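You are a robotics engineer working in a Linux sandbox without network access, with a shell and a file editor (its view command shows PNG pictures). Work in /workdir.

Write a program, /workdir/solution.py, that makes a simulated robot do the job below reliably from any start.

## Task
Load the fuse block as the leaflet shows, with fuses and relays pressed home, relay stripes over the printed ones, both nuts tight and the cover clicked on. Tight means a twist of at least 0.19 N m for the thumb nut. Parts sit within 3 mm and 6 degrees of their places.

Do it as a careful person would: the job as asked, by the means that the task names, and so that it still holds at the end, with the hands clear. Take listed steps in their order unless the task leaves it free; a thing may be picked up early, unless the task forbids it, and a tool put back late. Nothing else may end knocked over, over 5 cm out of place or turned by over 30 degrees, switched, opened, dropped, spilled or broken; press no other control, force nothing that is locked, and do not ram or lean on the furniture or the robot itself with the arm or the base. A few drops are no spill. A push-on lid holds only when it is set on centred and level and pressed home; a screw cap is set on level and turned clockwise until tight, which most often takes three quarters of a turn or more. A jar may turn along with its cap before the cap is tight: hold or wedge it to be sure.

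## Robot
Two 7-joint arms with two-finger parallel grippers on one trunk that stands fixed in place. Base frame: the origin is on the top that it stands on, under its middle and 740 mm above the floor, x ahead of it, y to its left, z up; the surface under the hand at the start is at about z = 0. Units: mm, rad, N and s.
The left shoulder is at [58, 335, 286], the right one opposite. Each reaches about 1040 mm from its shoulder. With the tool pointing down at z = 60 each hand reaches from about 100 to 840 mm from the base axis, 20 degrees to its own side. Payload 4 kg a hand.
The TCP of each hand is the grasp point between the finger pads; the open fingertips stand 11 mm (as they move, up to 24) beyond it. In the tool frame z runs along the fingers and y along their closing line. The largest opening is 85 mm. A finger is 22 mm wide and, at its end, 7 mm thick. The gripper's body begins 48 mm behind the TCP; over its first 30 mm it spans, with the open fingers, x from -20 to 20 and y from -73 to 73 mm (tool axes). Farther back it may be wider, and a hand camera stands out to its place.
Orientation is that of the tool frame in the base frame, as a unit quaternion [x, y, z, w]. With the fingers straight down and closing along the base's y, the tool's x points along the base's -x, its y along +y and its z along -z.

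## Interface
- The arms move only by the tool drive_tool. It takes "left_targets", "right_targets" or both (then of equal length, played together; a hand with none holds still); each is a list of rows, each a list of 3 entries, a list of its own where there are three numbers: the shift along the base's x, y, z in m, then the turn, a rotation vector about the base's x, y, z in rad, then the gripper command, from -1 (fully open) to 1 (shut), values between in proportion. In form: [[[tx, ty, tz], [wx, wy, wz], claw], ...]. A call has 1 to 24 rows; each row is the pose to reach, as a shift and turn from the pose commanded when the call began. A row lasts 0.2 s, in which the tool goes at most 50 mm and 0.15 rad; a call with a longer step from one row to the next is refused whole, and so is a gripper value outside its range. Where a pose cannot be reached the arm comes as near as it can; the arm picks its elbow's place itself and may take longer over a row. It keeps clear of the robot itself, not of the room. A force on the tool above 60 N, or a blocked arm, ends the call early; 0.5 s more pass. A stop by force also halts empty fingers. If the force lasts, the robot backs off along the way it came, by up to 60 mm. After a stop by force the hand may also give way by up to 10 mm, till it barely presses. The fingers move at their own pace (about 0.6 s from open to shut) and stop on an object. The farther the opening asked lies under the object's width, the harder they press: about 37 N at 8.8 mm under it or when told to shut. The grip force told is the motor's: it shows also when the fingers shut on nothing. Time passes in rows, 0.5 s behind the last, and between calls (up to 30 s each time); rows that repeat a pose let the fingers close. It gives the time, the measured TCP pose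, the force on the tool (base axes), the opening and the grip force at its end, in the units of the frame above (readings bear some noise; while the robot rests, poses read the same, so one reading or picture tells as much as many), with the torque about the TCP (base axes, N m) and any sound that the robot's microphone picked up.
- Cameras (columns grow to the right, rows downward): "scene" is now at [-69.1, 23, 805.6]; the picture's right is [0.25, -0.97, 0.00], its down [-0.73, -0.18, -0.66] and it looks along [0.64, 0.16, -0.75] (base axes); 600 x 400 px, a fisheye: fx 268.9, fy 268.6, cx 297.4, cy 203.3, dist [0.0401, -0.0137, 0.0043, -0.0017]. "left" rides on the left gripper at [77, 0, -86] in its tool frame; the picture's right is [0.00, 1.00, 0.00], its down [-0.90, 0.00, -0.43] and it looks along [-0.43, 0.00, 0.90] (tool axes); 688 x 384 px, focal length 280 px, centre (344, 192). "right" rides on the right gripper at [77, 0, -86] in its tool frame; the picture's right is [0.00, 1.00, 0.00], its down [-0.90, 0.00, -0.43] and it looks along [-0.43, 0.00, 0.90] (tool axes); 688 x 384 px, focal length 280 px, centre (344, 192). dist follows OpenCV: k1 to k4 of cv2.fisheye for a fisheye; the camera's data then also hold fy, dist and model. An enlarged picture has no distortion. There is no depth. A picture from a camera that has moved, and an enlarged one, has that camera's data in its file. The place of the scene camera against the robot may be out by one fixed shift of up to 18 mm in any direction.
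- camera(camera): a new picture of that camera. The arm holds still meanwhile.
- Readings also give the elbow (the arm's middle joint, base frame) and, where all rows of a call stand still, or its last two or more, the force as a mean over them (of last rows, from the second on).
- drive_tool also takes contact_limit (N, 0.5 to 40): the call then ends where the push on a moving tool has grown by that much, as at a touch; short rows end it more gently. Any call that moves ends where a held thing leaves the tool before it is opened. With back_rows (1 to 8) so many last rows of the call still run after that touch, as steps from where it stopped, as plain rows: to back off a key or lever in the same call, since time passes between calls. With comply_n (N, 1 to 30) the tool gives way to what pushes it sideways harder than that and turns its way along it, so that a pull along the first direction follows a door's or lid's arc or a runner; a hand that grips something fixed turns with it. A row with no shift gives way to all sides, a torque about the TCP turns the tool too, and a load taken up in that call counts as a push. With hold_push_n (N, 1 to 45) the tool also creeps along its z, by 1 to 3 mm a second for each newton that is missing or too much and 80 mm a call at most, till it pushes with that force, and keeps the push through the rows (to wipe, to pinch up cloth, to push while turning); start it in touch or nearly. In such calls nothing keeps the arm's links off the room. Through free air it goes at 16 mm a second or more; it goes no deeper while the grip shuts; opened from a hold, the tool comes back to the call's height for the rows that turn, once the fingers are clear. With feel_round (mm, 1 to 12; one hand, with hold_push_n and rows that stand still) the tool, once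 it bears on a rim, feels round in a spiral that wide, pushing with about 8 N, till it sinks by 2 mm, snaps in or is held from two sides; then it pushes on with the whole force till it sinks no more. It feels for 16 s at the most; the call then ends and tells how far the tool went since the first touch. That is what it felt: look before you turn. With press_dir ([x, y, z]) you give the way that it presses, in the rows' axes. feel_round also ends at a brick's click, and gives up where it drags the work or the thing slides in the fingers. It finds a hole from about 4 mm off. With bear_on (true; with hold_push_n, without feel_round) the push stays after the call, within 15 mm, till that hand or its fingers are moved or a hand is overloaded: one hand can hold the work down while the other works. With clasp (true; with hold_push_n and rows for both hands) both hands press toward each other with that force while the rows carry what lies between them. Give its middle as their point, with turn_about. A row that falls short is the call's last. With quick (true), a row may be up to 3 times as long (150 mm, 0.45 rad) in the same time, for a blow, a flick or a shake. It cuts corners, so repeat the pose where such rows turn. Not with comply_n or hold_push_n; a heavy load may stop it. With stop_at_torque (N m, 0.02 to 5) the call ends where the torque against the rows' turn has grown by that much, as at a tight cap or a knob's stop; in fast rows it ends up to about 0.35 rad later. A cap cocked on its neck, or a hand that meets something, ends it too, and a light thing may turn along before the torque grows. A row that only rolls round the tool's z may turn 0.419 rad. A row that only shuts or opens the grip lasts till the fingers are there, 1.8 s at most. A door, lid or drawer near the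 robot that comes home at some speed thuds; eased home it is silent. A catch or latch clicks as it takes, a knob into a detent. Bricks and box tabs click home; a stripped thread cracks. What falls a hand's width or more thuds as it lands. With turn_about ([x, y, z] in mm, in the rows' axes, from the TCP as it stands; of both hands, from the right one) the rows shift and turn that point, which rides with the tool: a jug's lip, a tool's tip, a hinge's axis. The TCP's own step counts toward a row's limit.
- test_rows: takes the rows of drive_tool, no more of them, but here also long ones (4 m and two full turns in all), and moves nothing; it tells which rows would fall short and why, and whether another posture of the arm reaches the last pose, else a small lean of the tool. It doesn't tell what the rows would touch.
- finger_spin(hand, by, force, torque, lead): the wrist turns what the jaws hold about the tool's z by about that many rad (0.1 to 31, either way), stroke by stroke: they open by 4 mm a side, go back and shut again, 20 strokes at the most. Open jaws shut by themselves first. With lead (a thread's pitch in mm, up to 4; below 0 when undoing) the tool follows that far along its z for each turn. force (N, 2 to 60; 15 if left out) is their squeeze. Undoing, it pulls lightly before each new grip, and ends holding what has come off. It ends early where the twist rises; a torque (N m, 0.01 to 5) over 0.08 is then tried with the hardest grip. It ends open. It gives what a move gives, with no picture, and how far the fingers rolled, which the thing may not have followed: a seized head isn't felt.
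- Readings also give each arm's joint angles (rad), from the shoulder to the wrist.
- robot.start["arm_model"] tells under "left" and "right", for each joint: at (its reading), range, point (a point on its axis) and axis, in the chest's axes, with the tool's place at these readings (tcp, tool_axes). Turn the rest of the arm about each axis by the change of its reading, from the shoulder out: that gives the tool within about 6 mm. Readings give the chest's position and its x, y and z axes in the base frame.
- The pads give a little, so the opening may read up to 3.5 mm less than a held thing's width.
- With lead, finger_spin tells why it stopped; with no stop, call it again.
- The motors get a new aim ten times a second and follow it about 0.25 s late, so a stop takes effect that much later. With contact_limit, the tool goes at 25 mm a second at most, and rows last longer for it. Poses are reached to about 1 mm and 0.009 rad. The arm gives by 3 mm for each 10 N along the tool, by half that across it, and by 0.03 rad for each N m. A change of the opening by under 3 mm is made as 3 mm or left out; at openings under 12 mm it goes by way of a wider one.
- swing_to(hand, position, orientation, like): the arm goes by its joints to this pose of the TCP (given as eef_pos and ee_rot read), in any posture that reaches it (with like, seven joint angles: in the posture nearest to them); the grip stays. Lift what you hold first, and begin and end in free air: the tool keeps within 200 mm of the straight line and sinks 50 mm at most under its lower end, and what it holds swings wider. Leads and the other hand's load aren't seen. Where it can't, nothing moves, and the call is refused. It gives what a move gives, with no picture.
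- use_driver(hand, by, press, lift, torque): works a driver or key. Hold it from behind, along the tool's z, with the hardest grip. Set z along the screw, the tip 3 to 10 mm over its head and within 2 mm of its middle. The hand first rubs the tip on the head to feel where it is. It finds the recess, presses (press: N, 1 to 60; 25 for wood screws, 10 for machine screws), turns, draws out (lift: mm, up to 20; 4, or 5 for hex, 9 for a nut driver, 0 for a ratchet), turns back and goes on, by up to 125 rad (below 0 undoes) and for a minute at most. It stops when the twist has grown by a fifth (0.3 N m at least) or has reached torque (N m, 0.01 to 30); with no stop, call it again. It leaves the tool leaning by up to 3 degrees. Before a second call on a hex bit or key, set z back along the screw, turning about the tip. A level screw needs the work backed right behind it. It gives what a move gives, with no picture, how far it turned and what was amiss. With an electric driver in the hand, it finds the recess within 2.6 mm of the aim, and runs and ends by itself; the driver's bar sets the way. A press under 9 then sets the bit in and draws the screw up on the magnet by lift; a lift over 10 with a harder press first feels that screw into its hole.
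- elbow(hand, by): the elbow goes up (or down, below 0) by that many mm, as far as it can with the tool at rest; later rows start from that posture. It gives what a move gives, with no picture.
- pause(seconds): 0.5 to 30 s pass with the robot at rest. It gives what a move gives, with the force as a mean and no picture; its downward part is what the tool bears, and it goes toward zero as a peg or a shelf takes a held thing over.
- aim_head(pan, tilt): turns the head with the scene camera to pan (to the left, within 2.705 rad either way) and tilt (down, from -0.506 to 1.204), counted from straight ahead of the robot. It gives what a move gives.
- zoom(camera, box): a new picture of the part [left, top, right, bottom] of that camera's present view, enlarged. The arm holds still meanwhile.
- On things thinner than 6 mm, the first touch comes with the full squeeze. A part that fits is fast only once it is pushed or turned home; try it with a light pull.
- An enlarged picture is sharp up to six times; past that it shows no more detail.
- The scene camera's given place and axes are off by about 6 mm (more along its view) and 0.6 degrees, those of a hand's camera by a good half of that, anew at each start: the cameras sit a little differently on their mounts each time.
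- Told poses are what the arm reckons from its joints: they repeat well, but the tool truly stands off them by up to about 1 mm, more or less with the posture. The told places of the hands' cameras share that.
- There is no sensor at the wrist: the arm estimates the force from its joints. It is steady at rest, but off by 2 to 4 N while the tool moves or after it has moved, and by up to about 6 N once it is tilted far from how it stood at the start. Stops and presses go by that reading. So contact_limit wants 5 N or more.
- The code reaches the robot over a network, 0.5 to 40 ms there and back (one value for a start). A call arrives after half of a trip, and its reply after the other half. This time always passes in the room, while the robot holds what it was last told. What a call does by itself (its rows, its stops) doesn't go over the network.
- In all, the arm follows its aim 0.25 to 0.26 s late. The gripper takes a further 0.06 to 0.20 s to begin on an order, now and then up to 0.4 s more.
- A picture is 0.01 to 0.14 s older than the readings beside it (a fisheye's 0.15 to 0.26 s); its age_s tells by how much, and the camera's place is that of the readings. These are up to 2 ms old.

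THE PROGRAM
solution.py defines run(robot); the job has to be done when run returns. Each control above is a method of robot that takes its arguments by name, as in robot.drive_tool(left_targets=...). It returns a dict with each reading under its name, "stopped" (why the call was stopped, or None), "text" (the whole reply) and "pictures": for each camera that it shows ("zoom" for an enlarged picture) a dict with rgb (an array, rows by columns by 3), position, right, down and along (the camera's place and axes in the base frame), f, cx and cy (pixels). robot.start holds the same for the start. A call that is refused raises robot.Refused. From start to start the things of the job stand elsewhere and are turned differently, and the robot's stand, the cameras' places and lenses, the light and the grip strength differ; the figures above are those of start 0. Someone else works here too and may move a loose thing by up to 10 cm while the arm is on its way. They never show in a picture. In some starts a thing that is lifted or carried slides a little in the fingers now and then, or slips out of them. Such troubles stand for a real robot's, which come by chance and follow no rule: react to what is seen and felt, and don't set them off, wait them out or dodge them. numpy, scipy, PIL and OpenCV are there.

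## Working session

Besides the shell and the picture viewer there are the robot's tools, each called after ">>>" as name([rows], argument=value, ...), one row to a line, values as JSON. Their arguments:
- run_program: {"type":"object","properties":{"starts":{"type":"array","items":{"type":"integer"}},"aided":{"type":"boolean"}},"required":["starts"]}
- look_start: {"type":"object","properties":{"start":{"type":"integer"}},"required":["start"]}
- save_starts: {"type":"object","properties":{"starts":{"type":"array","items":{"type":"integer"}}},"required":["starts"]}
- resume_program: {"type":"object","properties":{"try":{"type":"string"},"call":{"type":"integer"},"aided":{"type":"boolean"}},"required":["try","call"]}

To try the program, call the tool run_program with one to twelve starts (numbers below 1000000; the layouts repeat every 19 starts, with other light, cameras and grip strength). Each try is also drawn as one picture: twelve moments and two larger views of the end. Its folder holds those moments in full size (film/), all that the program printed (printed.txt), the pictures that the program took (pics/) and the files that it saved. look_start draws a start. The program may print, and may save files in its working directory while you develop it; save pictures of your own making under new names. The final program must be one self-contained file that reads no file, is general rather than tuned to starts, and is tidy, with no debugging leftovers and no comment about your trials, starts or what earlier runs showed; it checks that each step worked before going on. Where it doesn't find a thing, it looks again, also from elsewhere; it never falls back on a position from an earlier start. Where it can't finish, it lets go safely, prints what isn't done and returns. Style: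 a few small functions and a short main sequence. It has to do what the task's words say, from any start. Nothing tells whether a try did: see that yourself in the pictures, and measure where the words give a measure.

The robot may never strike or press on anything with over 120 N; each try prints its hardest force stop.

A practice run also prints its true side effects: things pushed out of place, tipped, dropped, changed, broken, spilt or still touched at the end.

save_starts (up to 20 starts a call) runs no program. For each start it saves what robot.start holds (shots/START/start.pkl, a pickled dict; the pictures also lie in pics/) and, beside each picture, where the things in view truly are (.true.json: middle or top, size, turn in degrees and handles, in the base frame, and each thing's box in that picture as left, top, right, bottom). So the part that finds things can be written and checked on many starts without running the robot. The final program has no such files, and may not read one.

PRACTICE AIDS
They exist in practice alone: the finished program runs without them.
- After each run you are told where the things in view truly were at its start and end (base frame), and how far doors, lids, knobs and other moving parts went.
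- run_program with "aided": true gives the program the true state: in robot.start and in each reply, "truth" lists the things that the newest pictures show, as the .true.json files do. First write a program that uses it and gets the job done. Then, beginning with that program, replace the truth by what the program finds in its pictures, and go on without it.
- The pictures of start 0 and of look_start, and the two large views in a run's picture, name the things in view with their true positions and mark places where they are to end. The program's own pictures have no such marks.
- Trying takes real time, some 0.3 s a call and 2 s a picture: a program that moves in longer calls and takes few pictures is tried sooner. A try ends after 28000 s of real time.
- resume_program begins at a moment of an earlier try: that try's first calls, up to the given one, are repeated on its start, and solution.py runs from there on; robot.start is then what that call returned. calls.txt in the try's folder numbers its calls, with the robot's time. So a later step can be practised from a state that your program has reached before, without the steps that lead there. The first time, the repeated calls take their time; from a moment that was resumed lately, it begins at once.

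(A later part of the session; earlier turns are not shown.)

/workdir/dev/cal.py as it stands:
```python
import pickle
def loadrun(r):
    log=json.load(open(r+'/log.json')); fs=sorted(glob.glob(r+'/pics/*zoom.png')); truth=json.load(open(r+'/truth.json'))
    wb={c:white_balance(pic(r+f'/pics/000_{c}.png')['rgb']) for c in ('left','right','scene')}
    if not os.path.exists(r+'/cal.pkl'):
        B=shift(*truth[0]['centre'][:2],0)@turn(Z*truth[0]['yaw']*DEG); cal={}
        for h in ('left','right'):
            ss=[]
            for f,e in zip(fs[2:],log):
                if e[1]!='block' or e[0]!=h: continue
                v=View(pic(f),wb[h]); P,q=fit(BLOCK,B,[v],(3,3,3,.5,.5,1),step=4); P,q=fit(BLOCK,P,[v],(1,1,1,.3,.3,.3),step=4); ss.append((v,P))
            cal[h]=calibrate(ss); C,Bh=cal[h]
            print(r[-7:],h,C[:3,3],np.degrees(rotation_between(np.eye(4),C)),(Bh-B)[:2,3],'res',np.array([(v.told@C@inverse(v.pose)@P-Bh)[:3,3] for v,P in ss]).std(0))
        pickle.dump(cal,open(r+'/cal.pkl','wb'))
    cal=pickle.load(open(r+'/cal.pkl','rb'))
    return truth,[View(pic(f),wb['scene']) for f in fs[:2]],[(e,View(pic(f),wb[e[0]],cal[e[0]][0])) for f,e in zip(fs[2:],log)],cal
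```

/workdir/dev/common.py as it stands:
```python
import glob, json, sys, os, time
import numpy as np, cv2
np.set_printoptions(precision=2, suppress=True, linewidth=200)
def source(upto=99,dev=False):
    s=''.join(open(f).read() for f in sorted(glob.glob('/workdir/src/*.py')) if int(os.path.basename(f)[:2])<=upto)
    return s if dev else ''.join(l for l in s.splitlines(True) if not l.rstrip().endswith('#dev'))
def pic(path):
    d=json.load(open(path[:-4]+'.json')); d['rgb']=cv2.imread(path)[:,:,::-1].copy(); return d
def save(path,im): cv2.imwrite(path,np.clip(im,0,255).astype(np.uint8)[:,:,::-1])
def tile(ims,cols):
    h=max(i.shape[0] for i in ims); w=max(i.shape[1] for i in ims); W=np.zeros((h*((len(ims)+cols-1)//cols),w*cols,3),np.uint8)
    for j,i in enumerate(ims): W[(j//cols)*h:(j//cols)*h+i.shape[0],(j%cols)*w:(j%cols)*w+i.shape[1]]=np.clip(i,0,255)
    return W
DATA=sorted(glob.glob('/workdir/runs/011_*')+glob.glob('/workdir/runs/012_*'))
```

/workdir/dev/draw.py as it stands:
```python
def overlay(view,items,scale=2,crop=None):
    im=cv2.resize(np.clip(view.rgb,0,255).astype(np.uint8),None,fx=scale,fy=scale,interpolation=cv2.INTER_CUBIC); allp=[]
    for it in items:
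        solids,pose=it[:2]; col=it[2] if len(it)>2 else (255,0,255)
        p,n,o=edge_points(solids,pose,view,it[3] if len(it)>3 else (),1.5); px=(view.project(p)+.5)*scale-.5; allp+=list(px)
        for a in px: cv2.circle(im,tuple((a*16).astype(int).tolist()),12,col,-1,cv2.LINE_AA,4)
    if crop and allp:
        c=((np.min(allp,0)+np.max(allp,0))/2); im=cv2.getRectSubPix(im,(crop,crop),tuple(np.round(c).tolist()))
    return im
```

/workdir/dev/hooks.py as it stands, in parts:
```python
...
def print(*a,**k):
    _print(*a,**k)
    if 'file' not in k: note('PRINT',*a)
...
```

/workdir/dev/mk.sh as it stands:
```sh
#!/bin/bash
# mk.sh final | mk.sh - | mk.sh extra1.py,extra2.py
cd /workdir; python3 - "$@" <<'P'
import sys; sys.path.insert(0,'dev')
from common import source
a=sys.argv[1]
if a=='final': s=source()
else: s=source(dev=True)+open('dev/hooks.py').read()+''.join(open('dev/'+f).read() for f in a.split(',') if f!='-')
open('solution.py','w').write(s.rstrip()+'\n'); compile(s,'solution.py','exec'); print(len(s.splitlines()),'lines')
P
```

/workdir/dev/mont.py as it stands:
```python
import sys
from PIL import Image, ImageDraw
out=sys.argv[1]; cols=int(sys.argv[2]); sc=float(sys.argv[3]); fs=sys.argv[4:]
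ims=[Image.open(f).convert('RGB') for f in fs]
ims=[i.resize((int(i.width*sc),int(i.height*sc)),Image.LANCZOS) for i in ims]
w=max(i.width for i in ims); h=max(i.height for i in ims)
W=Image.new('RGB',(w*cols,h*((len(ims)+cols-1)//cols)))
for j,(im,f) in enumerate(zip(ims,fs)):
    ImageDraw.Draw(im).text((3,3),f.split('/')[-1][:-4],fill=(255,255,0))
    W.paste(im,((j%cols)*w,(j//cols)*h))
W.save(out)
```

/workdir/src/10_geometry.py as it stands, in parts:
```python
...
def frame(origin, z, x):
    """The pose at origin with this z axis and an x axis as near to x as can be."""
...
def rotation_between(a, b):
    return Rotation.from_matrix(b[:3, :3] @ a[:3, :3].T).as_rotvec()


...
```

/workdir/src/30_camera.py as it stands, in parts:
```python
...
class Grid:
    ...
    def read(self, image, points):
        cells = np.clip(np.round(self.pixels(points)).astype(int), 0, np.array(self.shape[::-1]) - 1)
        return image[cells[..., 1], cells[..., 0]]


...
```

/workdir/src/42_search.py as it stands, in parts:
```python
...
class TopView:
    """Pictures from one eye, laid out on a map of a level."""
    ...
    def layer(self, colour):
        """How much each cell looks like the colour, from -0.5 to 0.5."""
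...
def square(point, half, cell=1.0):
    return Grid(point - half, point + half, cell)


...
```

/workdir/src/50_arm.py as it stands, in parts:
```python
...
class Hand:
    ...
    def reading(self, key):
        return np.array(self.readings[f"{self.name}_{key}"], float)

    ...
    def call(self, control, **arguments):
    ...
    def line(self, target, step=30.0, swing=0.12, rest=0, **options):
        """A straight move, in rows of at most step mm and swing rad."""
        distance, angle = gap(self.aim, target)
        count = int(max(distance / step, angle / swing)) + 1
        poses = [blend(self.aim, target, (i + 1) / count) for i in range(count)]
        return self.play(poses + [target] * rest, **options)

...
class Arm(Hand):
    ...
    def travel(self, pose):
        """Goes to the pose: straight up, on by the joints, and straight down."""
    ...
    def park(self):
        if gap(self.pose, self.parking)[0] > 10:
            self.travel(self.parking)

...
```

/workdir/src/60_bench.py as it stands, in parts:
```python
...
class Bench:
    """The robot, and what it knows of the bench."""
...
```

```bash
cd /workdir; cut -c1-230 runs/022_start0/log.txt | head -90; wc -l src/*
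```

```text
[3|6] swing left [-1.11  0.08 -0.37  1.74  0.03  1.33  1.23] [-0.77  0.07  0.    1.75  0.    1.33  1.27] (np.float64(1.0722348044393433), np.float64(0.00649407163165762))
[9|14] survey d001 [335.2  56.9   0.    0.    0.   90.7] cpu 2.69
[10|20] swing left [ 0.34  0.45 -0.69  1.93  0.35  0.89  1.42] [ 0.85  0.36  0.    1.95 -0.01  0.84  1.78] (np.float64(0.7532598455020597), np.float64(0.004519858269634005))
[13|23] calibration view left 0.94
[14|27] swing left [ 1.11  0.44  0.48  1.85 -0.24  0.9  -0.01] [ 0.76  0.42  0.    1.84  0.    0.87 -0.24] (np.float64(0.5582480273557808), np.float64(0.010265147784806045))
[17|29] calibration view left 0.89
[18|32] swing left [ 0.99  0.37  0.38  1.95 -0.17  0.86 -1.57] [ 0.71  0.36  0.    1.94  0.01  0.84 -1.76] (np.float64(0.5177403029993551), np.float64(0.009047570682326896))
[21|35] calibration view left 0.93
[24|37] calibration view left 0.96
[25|41] swing left [-1.46  0.12 -0.77  1.73  0.07  1.33  1.18] [-0.77  0.07  0.    1.75  0.    1.33  1.27] (np.float64(0.4366210864935949), np.float64(0.008926360473435637))
[28|49] swing right [ 1.14  0.53  0.36  1.67 -0.21  0.98 -1.75] [ 0.9   0.52  0.    1.67  0.01  0.96 -1.95] (np.float64(0.9327594151174682), np.float64(0.0066170627798400865))
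[31|52] calibration view right 0.97
[32|55] swing right [ 0.65  0.65 -0.51  1.52  0.35  1.05 -0.2 ] [ 0.96  0.59  0.    1.54 -0.    1.01  0.09] (np.float64(1.1083191209686554), np.float64(0.004554232902146595))
[35|58] calibration view right 0.94
[36|62] swing right [ 0.61  0.59 -0.58  1.67  0.35  1.    1.83] [ 1.    0.51  0.    1.69 -0.01  0.95  2.15] (np.float64(0.6965376727631816), np.float64(0.010690037999410047))
[39|65] calibration view right 0.93
[42|68] calibration view right 0.96
[43|73] swing right [-0.09  0.06  0.73  1.77 -0.04  1.33  1.33] [-0.77  0.07  0.    1.75  0.    1.33  1.27] (np.float64(0.6396819317805414), np.float64(0.002165724535944966))
[45|76] calibrated [array([328.83,  49.91,   0.  ]), array([329.6 ,  51.68,   0.  ])] [-5.96 -6.12  7.01]
[47|76] survey d002 [329.4  50.8   0.    0.    0.   90.7] cpu 5.41
[47|76] spots [(447, np.float32(0.59), [470.0, 264.0]), (429, np.float32(0.57), [468.0, 264.0]), (379, np.float32(0.55), [218.0, -27.0]), (349, np.float32(0.51), [216.0, -27.0]), (231, np.float32(0.42), [460.0, -376.0]), (202, np.
[48|80] swing left [-0.46  0.55 -0.39  1.93 -0.23  0.74  1.85] [-0.18  0.51  0.    1.94 -0.49  0.81  2.11] (np.float64(0.5734433898408033), np.float64(0.008840744220788135))
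[51|84] examine d003 q 0.92 at [458.9 267.8   4.6] up [1. 0. 0.] 484.27 0.84729743
[51|84] PLAN yellow fuse 1 left w 30.0 m 6 z [ 0. -0. -1.] landing None
[52|86] swing left [ 0.49  0.53  0.45  1.91 -0.31  0.77  0.72] [ 0.16  0.51  0.    1.9  -0.    0.74  0.42] (np.float64(1.230670031860627), np.float64(0.009173398346464164))
[55|89] pick d004 q 0.77 at [458.7 267.7   4.9] up [1. 0. 0.]
[65|107] in hand d005 q 0.74 at [500.7 360.7 137.1] up [0. 0. 1.] [-1.7 -0.3  0.9 -0.7  1.4  0.5]
[74|125] swing right [ 0.43  0.48 -0.46  1.83  0.27  0.89  0.56] [0.76 0.44 0.   1.84 0.   0.86 0.82] (np.float64(0.7110745392164689), np.float64(0.007087308531444396))
[77|127] block d006 q 0.97 [ 1.   1.5 -0.2  0.1  0.2  0.6]
[77|127] in hand d007 q 0.56 at [361.6 -38.3  85.6] up [0. 0. 1.] [-1.5  0.3  4.  -0.2 -2.9  0.3]
[83|134] settled [ 0.91  0.28 21.27] 0.0
[84|136] entered [-0.09  0.38  7.97] [0.3 0.5 4.4]
[85|140]   call right drive_tool stopped in row 14 (right hand): the force on the tool changed by as much as was asked; the commanded pose now lies on the row's line, as far along as the tool got heard: snap | stopped in row 14 (r
[85|140] pressed [-0.39  0.78  1.17] [-0.9 -1.3  2.9] True
[89|143] block d008 q 1.0 [-0.5  0.1 -1.   0.1  0.2 -0.1]
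[89|143] seated d009 q 0.73 at [361.2 -40.4  32.1] up [0. 0. 1.] [-0.9 -0.4 -0.7 -0.2  1.7 -0. ]
[91|148] swing right [-0.34  0.06  0.46  1.76 -0.03  1.32  1.31] [-0.77  0.07  0.    1.75  0.    1.33  1.27] (np.float64(1.1705908797422133), np.float64(0.0011108604339851494))
[95|151] survey d010 [329.2  50.2   0.    0.    0.   90.8] cpu 8.2
[95|151] spots [(353, np.float32(0.53), [164.0, 118.0]), (298, np.float32(0.45), [60.0, 109.0]), (-127, np.float32(-0.24), [237.0, -485.0])]
[96|157] swing right [ 0.62  0.7  -0.7   1.77  0.11  0.75  1.36] [ 1.06  0.58  0.    1.79 -0.49  0.83  1.9 ] (np.float64(0.6261100711188777), np.float64(0.004957914378149063))
[99|160] examine d011 q 0.89 at [162.9 130.7   4.6] up [1. 0. 0.] 421.97 0.76064706
[99|160] PLAN red fuse 2 right w 30.0 m 6 z [ 0. -0. -1.] landing None
[101|168] swing right [ 1.96  0.77  1.02  1.77 -0.75  1.04 -2.11] [ 1.34  0.58  0.    1.75  0.    0.81 -2.79] (np.float64(0.554127004306627), np.float64(0.0027652350487327934))
[104|172] pick d012 q 0.73 at [163.7 131.2   4.5] up [1. 0. 0.]
[106|175]   call right drive_tool stopped in row 6 (right hand): the force on the tool changed by as much as was asked; the commanded pose now lies on the row's line, as far along as the tool got stopped in row 6 (right hand): the
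[106|175] PRINT red fuse 2 the fingers came down on something
[110|184] swing right [-1.21  0.08 -0.47  1.74  0.04  1.32  1.23] [-0.77  0.07  0.    1.75  0.    1.33  1.27] (np.float64(1.4595030664477926), np.float64(0.007722820063974656))
[114|186] survey d013 [329.2  50.2   0.    0.    0.   90.7] cpu 9.65
[114|186] spots [(354, np.float32(0.53), [164.0, 118.0]), (298, np.float32(0.45), [60.0, 109.0]), (-129, np.float32(-0.24), [237.0, -491.0])]
[115|192] swing right [ 0.63  0.7  -0.69  1.77  0.11  0.75  1.36] [ 1.06  0.58  0.    1.79 -0.5   0.83  1.9 ] (np.float64(0.913936192692532), np.float64(0.00864311483907334))
[118|195] examine d014 q 0.88 at [163.  131.2   4.6] up [1. 0. 0.] 429.55 0.7711121
[118|195] PLAN red fuse 2 right w 30.0 m 6 z [ 0. -0. -1.] landing None
[119|197] swing right [ 1.65  0.6   0.46  1.77 -0.34  0.85  0.67] [1.34 0.58 0.   1.75 0.   0.81 0.36] (np.float64(0.7327313621900969), np.float64(0.006796789939750274))
[122|200] pick d015 q 0.7 at [162.6 131.3   4.5] up [1. 0. 0.]
[124|203]   call right drive_tool stopped in row 6 (right hand): the force on the tool changed by as much as was asked; the commanded pose now lies on the row's line, as far along as the tool got stopped in row 6 (right hand): the
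[124|203] PRINT red fuse 2 the fingers came down on something
[128|212] swing right [-0.22  0.07  0.6   1.76 -0.04  1.33  1.34] [-0.77  0.07  0.    1.75  0.    1.33  1.27] (np.float64(1.0199309288037242), np.float64(0.01111347110290703))
[132|215] survey d016 [329.2  50.2   0.    0.    0.   90.7] cpu 10.99
[132|215] spots [(352, np.float32(0.53), [164.0, 118.0]), (299, np.float32(0.45), [60.0, 109.0]), (191, np.float32(0.28), [168.0, 118.0]), (-136, np.float32(-0.31), [231.0, -462.0])]
[133|220] swing right [ 0.67  0.67 -0.61  1.78  0.01  0.74  1.45] [ 1.06  0.58  0.    1.79 -0.5   0.83  1.9 ] (np.float64(0.7328140691047065), np.float64(0.00548568100221029))
[136|224] examine d017 q 0.88 at [163.2 130.8   4.6] up [1. 0. 0.] 427.44 0.7662896
[136|224] PLAN red fuse 2 right w 30.0 m 6 z [ 0. -0. -1.] landing (array([200., 179.,   5.]), array([1., 0., 0.]))
[138|231] swing right [ 1.94  0.78  0.98  1.73 -0.74  1.05 -2.15] [ 1.35  0.6   0.    1.7   0.    0.84 -2.8 ] (np.float64(0.7056026749714978), np.float64(0.00312636556040365))
[141|235] pick d018 q 0.73 at [163.8 131.2   4.4] up [1. 0. 0.]
[152|255] swing right [-1.12  0.08 -0.38  1.74  0.03  1.33  1.24] [-0.77  0.07  0.    1.75  0.    1.33  1.27] (np.float64(0.10022508439270196), np.float64(0.006169651613944095))
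[156|258] survey d019 [329.2  50.3   0.    0.    0.   90.7] cpu 12.55
[156|258] spots [(416, np.float32(0.59), [443.0, 170.0]), (279, np.float32(0.4), [189.0, 414.0]), (216, np.float32(0.31), [442.0, 182.0])]
[157|262] swing left [-0.2   0.5  -0.38  2.04 -0.31  0.62  1.69] [ 0.07  0.46  0.    2.05 -0.58  0.69  1.96] (np.float64(0.8636481570974986), np.float64(0.0032319059006093573))
[160|264] examine d020 q 0.91 at [432.4 169.3   4.6] up [1. 0. 0.] 466.44 0.8320395
[160|264] PLAN green fuse 3 left w 30.0 m 6 z [ 0.  0. -1.] landing None
[161|267] swing left [ 0.82  0.56  0.61  1.91 -0.43  0.8   0.11] [ 0.39  0.51  0.    1.89  0.    0.74 -0.3 ] (np.float64(0.5533893625068684), np.float64(0.006212083775286851))
[164|271] pick d021 q 0.67 at [431.9 169.8   4.5] up [1. 0. 0.]
[174|290] in hand d022 q 0.73 at [500.3 363.2 135.8] up [0. 0. 1.] [-1.  -0.3 -1.4  0.2  1.8  0.3]
[183|308] swing right [ 0.52  0.54 -0.46  1.73  0.28  0.94  0.5 ] [ 0.83  0.49  0.    1.75 -0.    0.9   0.76] (np.float64(0.2590101468353436), np.float64(0.004711315979529553))
[186|310] block d023 q 0.98 [ 1.2  0.8  0.1 -0.   0.2  0.5]
[186|310] in hand d024 q 0.83 at [361.3  -1.2  82.3] up [0. 0. 1.] [-0.3  0.1  1.1  0.   1.   0.1]
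[192|317] settled [ 0.55 -0.36 20.62] 0.0
[193|319] entered [ 0.25 -0.36  7.92] [ 2.1 -0.5  0.9]
[194|323]   call right drive_tool stopped in row 14 (right hand): the force on the tool changed by as much as was asked; the commanded pose now lies on the row's line, as far along as the tool got stopped in row 14 (right hand): t
[194|323] pressed [-0.05 -0.46  2.02] [-0.5 -1.5  2.2] False
[198|326] block d025 q 0.99 [-0.6  0.2 -1.   0.1  0.3 -0.1]
[198|326] seated d026 q 0.58 at [361.2  -1.3  35. ] up [0. 0. 1.] [-1.  -0.9  2.2  0.3 -0.4  0.2]
[200|331] swing right [-0.32  0.06  0.48  1.77 -0.03  1.32  1.31] [-0.77  0.07  0.    1.75  0.    1.33  1.27] (np.float64(0.29927695337975346), np.float64(0.006055081538348262))
[204|334] survey d027 [328.7  50.2   0.    0.    0.   90.6] cpu 14.86
[204|334] spots [(415, np.float32(0.62), [74.0, 8.0]), (402, np.float32(0.56), [89.0, 8.0]), (391, np.float32(0.57), [90.0, -16.0]), (387, np.float32(0.53), [74.0, -30.0]), (334, np.float32(0.47), [24.0, -39.0]), (320, np.float32(
[205|340] swing right [ 0.57  0.61 -0.84  2.04  0.14  0.76  1.71] [ 1.17  0.44  0.    2.06 -0.45  0.84  2.31] (np.float64(1.2500772924109054), np.float64(0.0060496403948297525))
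[208|344] examine d028 q 0.17 at [68.5 25.2 14. ] up [-0. -1. -0.] 392.33 0.6047956
[209|349] swing right [ 0.13  0.06  0.97  1.78 -0.06  1.32  1.36] [-0.77  0.07  0.    1.75  0.    1.33  1.27] (np.float64(0.37404616415939834), np.float64(0.008285655862620712))
[212|358] swing left [ 0.55  0.47 -0.78  2.22 -0.04  0.5   1.39] [ 1.13  0.35  0.    2.24 -0.64  0.62  2.03] (np.float64(0.3939780157902707), np.float64(0.006165998219272902))
[215|361] examine d029 q 0.17 at [ 68.9 -13.3  14. ] up [-0. -1. -0.] 384.4 0.5993141
   97 src/10_geometry.py
   70 src/20_shapes.py
   44 src/25_job.py
   96 src/30_camera.py
   89 src/40_fit.py
  107 src/42_search.py
  303 src/50_arm.py
  203 src/60_bench.py
  150 src/70_plan.py
  204 src/80_do.py
   58 src/90_main.py
 1421 total
```

```bash
cd /workdir; cat > dev/m.sh <<'E'
#!/bin/bash
# m.sh run cols scale n1 n2 ...
cd /workdir; r=$(ls -d runs/$1* | head -1); c=$2; s=$3; shift 3; fs=""; for n in "$@"; do fs="$fs $(ls $r/d$(printf %03d $((10#$n)))_*)"; done; python3 dev/mont.py pics/m.png $c $s $fs
E
chmod +x dev/m.sh; dev/m.sh 022 2 1 5 7 12 24 25 26; grep -v swing runs/022_start0/log.txt | tail -22 | cut -c1-330
```

```text
[234|396]   call left drive_tool stopped in row 9 (left hand): the force on the tool changed by as much as was asked; the commanded pose now lies on the row's line, as far along as the tool got stopped in row 9 (left hand): the force on the tool changed by as much as was asked; the commanded pose now lies on the row's line, as f
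[234|396] PRINT relay 1 the fingers came down on something
[242|409] survey d032 [328.7  50.2   0.    0.    0.   90.6] cpu 19.48
[242|409] spots [(417, np.float32(0.63), [74.0, 10.0]), (399, np.float32(0.55), [75.0, -30.0]), (398, np.float32(0.55), [89.0, 8.0]), (396, np.float32(0.58), [90.0, -16.0]), (323, np.float32(0.45), [38.0, 27.0]), (319, np.float32(0.45), [23.0, -40.0]), (300, np.float32(0.44), [-14.0, 33.0]), (298, np.float32(0.33), [197.0, 79.0]
[246|419] examine d033 q 0.15 at [69.  22.9 14. ] up [-0. -1. -0.] 379.44 0.58054346
[253|436] examine d034 q 0.2 at [ 68.8 -10.6  14. ] up [-0. -1. -0.] 388.33 0.58545387
[260|450] spots [(218, np.float32(0.22), [297.0, -298.0]), (-154, np.float32(-0.16), [302.0, -350.0]), (-178, np.float32(-0.21), [312.0, -386.0]), (-240, np.float32(-0.27), [255.0, -348.0]), (-295, np.float32(-0.31), [300.0, -318.0])]
[264|457] examine d035 q 0.7 at [ 283.5 -299.4   13.9] up [1. 0. 0.] 472.67 0.67312026
[264|457] PLAN relay 1 left w 28.0 m 3 z [-0. -0. -1.] landing None
[272|472] pick d036 q 0.61 at [ 282.9 -301.2   13.6] up [1. 0. 0.]
[274|476]   call left drive_tool stopped in row 9 (left hand): the force on the tool changed by as much as was asked; the commanded pose now lies on the row's line, as far along as the tool got stopped in row 9 (left hand): the force on the tool changed by as much as was asked; the commanded pose now lies on the row's line, as f
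[274|476] PRINT relay 1 the fingers came down on something
[283|490] survey d037 [328.7  50.2   0.    0.    0.   90.5] cpu 24.11
[283|490] spots [(418, np.float32(0.63), [74.0, 8.0]), (398, np.float32(0.54), [75.0, -30.0]), (394, np.float32(0.58), [90.0, -16.0]), (394, np.float32(0.53), [75.0, 23.0]), (334, np.float32(0.47), [26.0, -37.0]), (328, np.float32(0.5), [-61.0, -19.0]), (320, np.float32(0.47), [28.0, 16.0]), (302, np.float32(0.34), [197.0, 80.0]
[287|499] examine d038 q 0.21 at [70.4 16.3 14. ] up [-0. -1. -0.] 405.89 0.6300206
[294|517] examine d039 q 0.21 at [ 65.1 -11.2  14. ] up [-0. -1. -0.] 382.98 0.5734071
[301|530] spots [(202, np.float32(0.2), [297.0, -301.0]), (-77, np.float32(-0.08), [302.0, -354.0]), (-162, np.float32(-0.19), [311.0, -386.0]), (-220, np.float32(-0.26), [240.0, -320.0]), (-270, np.float32(-0.28), [318.0, -344.0])]
[305|537] examine d040 q 0.62 at [ 283.4 -304.    14. ] up [-1. -0. -0.] 456.57 0.64116067
[305|537] PLAN relay 1 left w 38.01 m 6 z [-0.  0. -1.] landing (array([ 359., -269.,   14.]), array([-1., -0., -0.]))
[312|550] pick d041 q 0.32 at [ 283.2 -303.    13.9] up [-1. -0. -0.]
[312|550] PRINT relay 1 the part is no longer there
[321|565] PRINT Not done: red fuse 2, relay 1
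```

View /workdir/pics/m.png

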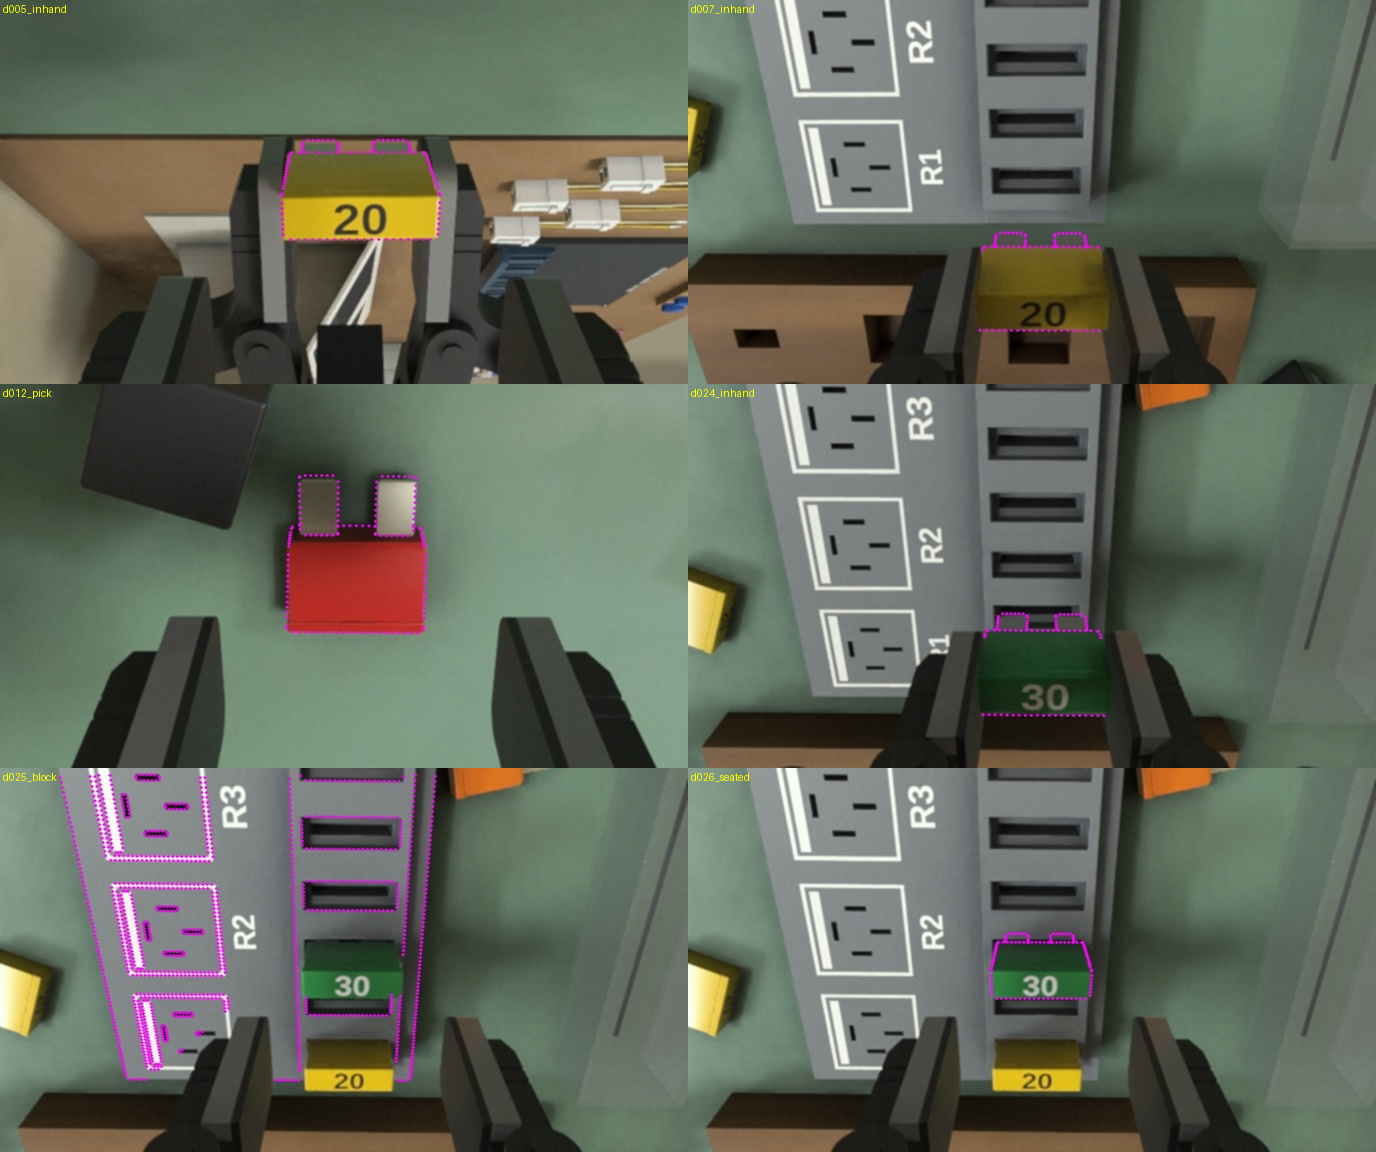

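```bash
cd /workdir; cat > dev/y2.py <<'E'
def run(robot):
    b=Bench(robot); L,R=b.arms; b.park()
    for a,p in ((R,(360,-20)),(L,(230,200))):
        T=frame((*p,120),-Z,Y); a.width=0; a.travel(T)
        cmd=T.copy(); a.aim=a.pose; base=a.pose; out=[]
        def mv(d,n=1,rest=0):
            rows=[[(np.array(d)*(i+1)/n/1000).tolist(),[0,0,0],1] for i in range(n)]; rows+=rows[-1:]*rest
            a.call('drive_tool',**{a.name+'_targets':rows}); return (a.pose-base)[:3,3]
        c=np.zeros(3)
        for d in [(0,0,0)]*2+[(.3,0,0)]*5+[(-.3,0,0)]*6+[(0,.3,0)]*5+[(0,-.3,0)]*6+[(0,0,-2)]*5+[(0,0,0),(0,0,10),(0,0,-10),(10,0,0),(-10,0,0),(0,10,0),(0,-10,0),(0,0,0)]:
            c+=d; e=mv(d)-c; out.append('%s:%s'%(','.join('%g'%x for x in d),' '.join('%.1f'%x for x in e)))
        print(a.name,' | '.join(out))
        if a is L:
            a.aim=a.pose; a.line(frame((*p,30),-Z,Y)); base=a.pose; c=np.zeros(3)
            for i in range(12):
                c+=(0,0,-1.5); e=mv((0,0,-1.5)); print(c[2],e,a.reading('ft_force'),np.degrees(rotation_between(base,a.pose)))
                if a.reading('ft_force')[2]>25: break
        a.aim=a.pose; a.line(T); a.park()
E
dev/mk.sh y2.py
```

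```text
1484 lines
```

>>> run_program(starts=[4])

```text
start 4: the program ran to its end; ended at 118 s after 110 calls; force stops 0; side effects: none; picture: runs/023_start4/film.png
truly, at the start (base frame, mm): fuse block middle [306.0, -58.0, 23.0], turned -88.0 degrees; main fuse link middle [292.0, -354.0, 8.0], turned -54.0 degrees; yellow fuse middle [136.0, 271.0, 5.0], turned 78.0 degrees; red fuse middle [235.0, 237.0, 5.0], turned 47.0 degrees; green fuse middle [139.0, 108.0, 5.0], turned -146.0 degrees; blue fuse middle [58.0, 118.0, 5.0], turned -43.0 degrees; yellow fuse middle [488.0, 264.0, 5.0], turned 87.0 degrees; orange fuse middle [320.0, 265.0, 5.0], turned 63.0 degrees; green fuse middle [201.0, -42.0, 5.0], turned 140.0 degrees; red fuse middle [110.0, -50.0, 5.0], turned 51.0 degrees; blue fuse middle [383.0, 293.0, 5.0], turned 54.0 degrees; relay middle [362.0, -410.0, 14.0], turned -56.0 degrees; relay middle [450.0, -419.0, 14.0], turned 10.0 degrees; relay middle [209.0, -360.0, 14.0], turned -135.0 degrees; thumb nut middle [204.0, -95.0, 7.0], turned 4.0 degrees; thumb nut middle [139.0, -185.0, 7.0], turned 22.0 degrees
truly, at the end (base frame, mm): fuse block middle [306.0, -58.0, 23.0], turned -88.0 degrees; main fuse link middle [292.0, -354.0, 8.0], turned -54.0 degrees; fuse puller middle [142.0, -139.0, 19.0], turned -48.0 degrees; yellow fuse middle [136.0, 271.0, 5.0], turned 78.0 degrees; red fuse middle [235.0, 237.0, 5.0], turned 47.0 degrees; green fuse middle [139.0, 108.0, 5.0], turned -146.0 degrees; blue fuse middle [58.0, 118.0, 5.0], turned -43.0 degrees; yellow fuse middle [488.0, 264.0, 5.0], turned 87.0 degrees; orange fuse middle [320.0, 265.0, 5.0], turned 63.0 degrees; green fuse middle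 [201.0, -42.0, 5.0], turned 140.0 degrees; red fuse middle [110.0, -50.0, 5.0], turned 51.0 degrees; blue fuse middle [383.0, 293.0, 5.0], turned 54.0 degrees; relay middle [362.0, -410.0, 14.0], turned -56.0 degrees; relay middle [450.0, -419.0, 14.0], turned 10.0 degrees; relay middle [209.0, -360.0, 14.0], turned -135.0 degrees; thumb nut middle [204.0, -95.0, 7.0], turned 4.0 degrees
right 0,0,0:0.1 0.1 0.2 | 0,0,0:0.0 0.1 0.1 | 0.3,0,0:-0.3 0.1 0.1 | 0.3,0,0:-0.6 0.1 0.1 | 0.3,0,0:-0.0 0.0 0.0 | 0.3,0,0:-0.4 0.0 -0.2 | 0.3,0,0:-0.7 0.0 -0.1 | -0.3,0,0:-0.4 0.0 -0.1 | -0.3,0,0:-0.1 0.0 -0.1 | -0.3,0,0:0.2 0.0 -0.1 | -0.3,0,0:-0.4 0.0 -0.1 | -0.3,0,0:0.0 0.0 -0.1 | -0.3,0,0:0.3 0.0 -0.2 | 0,0.3,0:0.3 -0.3 -0.1 | 0,0.3,0:0.1 0.5 0.0 | 0,0.3,0:0.1 0.1 -0.1 | 0,0.3,0:0.1 -0.2 0.0 | 0,0.3,0:0.1 -0.5 -0.1 | 0,-0.3,0:0.1 -0.2 -0.1 | 0,-0.3,0:0.1 0.1 -0.1 | 0,-0.3,0:0.1 0.4 -0.1 | 0,-0.3,0:0.1 0.7 -0.1 | 0,-0.3,0:0.2 -0.2 -0.1 | 0,-0.3,0:0.2 0.1 -0.1 | 0,0,-2:-0.1 0.4 -0.2 | 0,0,-2:0.1 -0.0 -0.2 | 0,0,-2:-0.2 -0.0 0.3 | 0,0,-2:0.2 -0.0 -0.2 | 0,0,-2:0.1 0.1 -0.1 | 0,0,0:0.1 0.2 0.1 | 0,0,10:-0.3 -0.4 0.3 | 0,0,-10:0.1 -0.1 -0.3 | 10,0,0:-0.2 0.3 0.4 | -10,0,0:0.4 0.1 -0.1 | 0,10,0:-0.3 0.2 0.4 | 0,-10,0:-0.4 0.1 -0.1 | 0,0,0:-0.4 0.1 0.0
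left 0,0,0:0.0 0.0 0.0 | 0,0,0:0.0 0.0 0.0 | 0.3,0,0:-0.3 0.0 0.0 | 0.3,0,0:-0.6 0.0 0.0 | 0.3,0,0:-0.9 0.0 0.0 | 0.3,0,0:0.0 0.1 -0.1 | 0.3,0,0:-0.3 0.0 -0.2 | -0.3,0,0:0.0 0.0 -0.2 | -0.3,0,0:0.3 0.0 -0.2 | -0.3,0,0:-0.5 -0.1 0.1 | -0.3,0,0:-0.1 -0.1 0.1 | -0.3,0,0:0.2 -0.1 0.1 | -0.3,0,0:-0.7 0.0 -0.2 | 0,0.3,0:-0.6 -0.3 -0.1 | 0,0.3,0:-0.6 -0.6 -0.1 | 0,0.3,0:-0.6 0.0 -0.2 | 0,0.3,0:-0.6 -0.4 -0.1 | 0,0.3,0:-0.6 -0.7 -0.2 | 0,-0.3,0:-0.6 -0.4 -0.2 | 0,-0.3,0:-0.6 -0.1 -0.2 | 0,-0.3,0:-0.6 0.2 -0.2 | 0,-0.3,0:-0.7 -0.4 -0.4 | 0,-0.3,0:-0.7 0.0 -0.4 | 0,-0.3,0:-0.7 0.2 -0.4 | 0,0,-2:-0.5 -0.5 0.0 | 0,0,-2:-0.5 -0.5 0.3 | 0,0,-2:-0.9 -0.2 -0.3 | 0,0,-2:-0.6 0.0 -0.4 | 0,0,-2:-0.5 -0.3 0.2 | 0,0,0:-0.3 -0.4 0.4 | 0,0,10:-0.4 -0.3 -0.6 | 0,0,-10:-1.1 0.4 -0.2 | 10,0,0:0.1 0.2 0.0 | -10,0,0:0.1 0.4 -0.2 | 0,10,0:-0.7 -0.1 0.0 | 0,-10,0:-0.6 0.1 -0.1 | 0,0,0:-0.6 0.2 -0.1
-1.5 [ 0.5  0.1 -1.7] [ 0.6  0.  -0.2] [0. 0. 0.]
-3.0 [ 0.6 -0.3 -3.6] [0.5 2.2 0.3] [0. 0. 0.]
-4.5 [ 0.5 -0.1 -4.5] [-0.3  1.6 -0.8] [0. 0. 0.]
-6.0 [ 0.8 -1.  -6.3] [-1.3  1.1  0. ] [0.   0.49 0.  ]
-7.5 [ 0.6 -1.  -7.3] [ 0.5  1.9 -0.1] [0.   0.49 0.  ]
-9.0 [ 1.6 -1.  -8.3] [ 0.9  2.6 -0.2] [0.   0.49 0.  ]
-10.5 [ 1.7 -1.  -8.3] [ 0.9  2.6 -0.2] [0.08 0.4  0.  ]
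-12.0 [  1.9  -0.9 -10.1] [ 1.5  0.3 -0.7] [0.   0.49 0.  ]
-13.5 [  1.9  -2.1 -11.2] [ 1.1 -0.2  0.2] [0.   0.49 0.  ]
-15.0 [  2.1  -2.  -13.5] [0.4 0.8 0. ] [0.49 0.49 0.  ]
-16.5 [  2.9  -2.1 -14.3] [0.2 0.7 1. ] [0.49 0.49 0.  ]
-18.0 [  2.8  -2.  -15.4] [-0.7 -0.6  1.4] [0.49 0.49 0.  ]
```

```bash
cd /workdir/dev; cat > t11.py <<'E'
from common import *
exec(source()); exec(open('draw.py').read()); exec(open('cal.py').read())
ims=[]
for r in DATA[:3]:
    truth,sc,hv,cal=loadrun(r)
    for t in truth:
        if t['name']=='relay':
            tv=TopView(sc,square(np.array(t['centre'],float),45,1.5),6)
            ims.append(cv2.resize(np.hstack([tv.rgb]+[np.dstack([(tv.layer(c)+.5)*255]*3) for c in ('black','brass','table')]),None,fx=2,fy=2))
a=tile(ims,3)
im=cv2.imread('/workdir/runs/021_start0/pics/036_left.png')[20:200,260:440,::-1]; b=cv2.resize(im,None,fx=3.5,fy=3.5,interpolation=cv2.INTER_CUBIC)
im=cv2.imread('/workdir/runs/021_start0/pics/000_scene.png')[300:400,250:370,::-1]; c=cv2.resize(im,None,fx=5,fy=5,interpolation=cv2.INTER_CUBIC)
bc=tile([(b/255.)**.6*255,(c/255.)**.6*255],2)
save('/workdir/pics/m.png',tile([a,bc],1)[:])
print(open('/workdir/runs/021_start0/pics/036_left.json').read(), sc[0].eye)
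E
python3 t11.py
```

```text
{"position": [358.9, 111.1, 337.0], "right": [0.2982, -0.9545, 0.0024], "down": [-0.3238, -0.0988, 0.941], "along": [-0.8979, -0.2813, -0.3385], "f": 280.1, "cx": 344.0, "cy": 192.0, "age_s": 0.092} [-86.1  -0.1 784.7]
```

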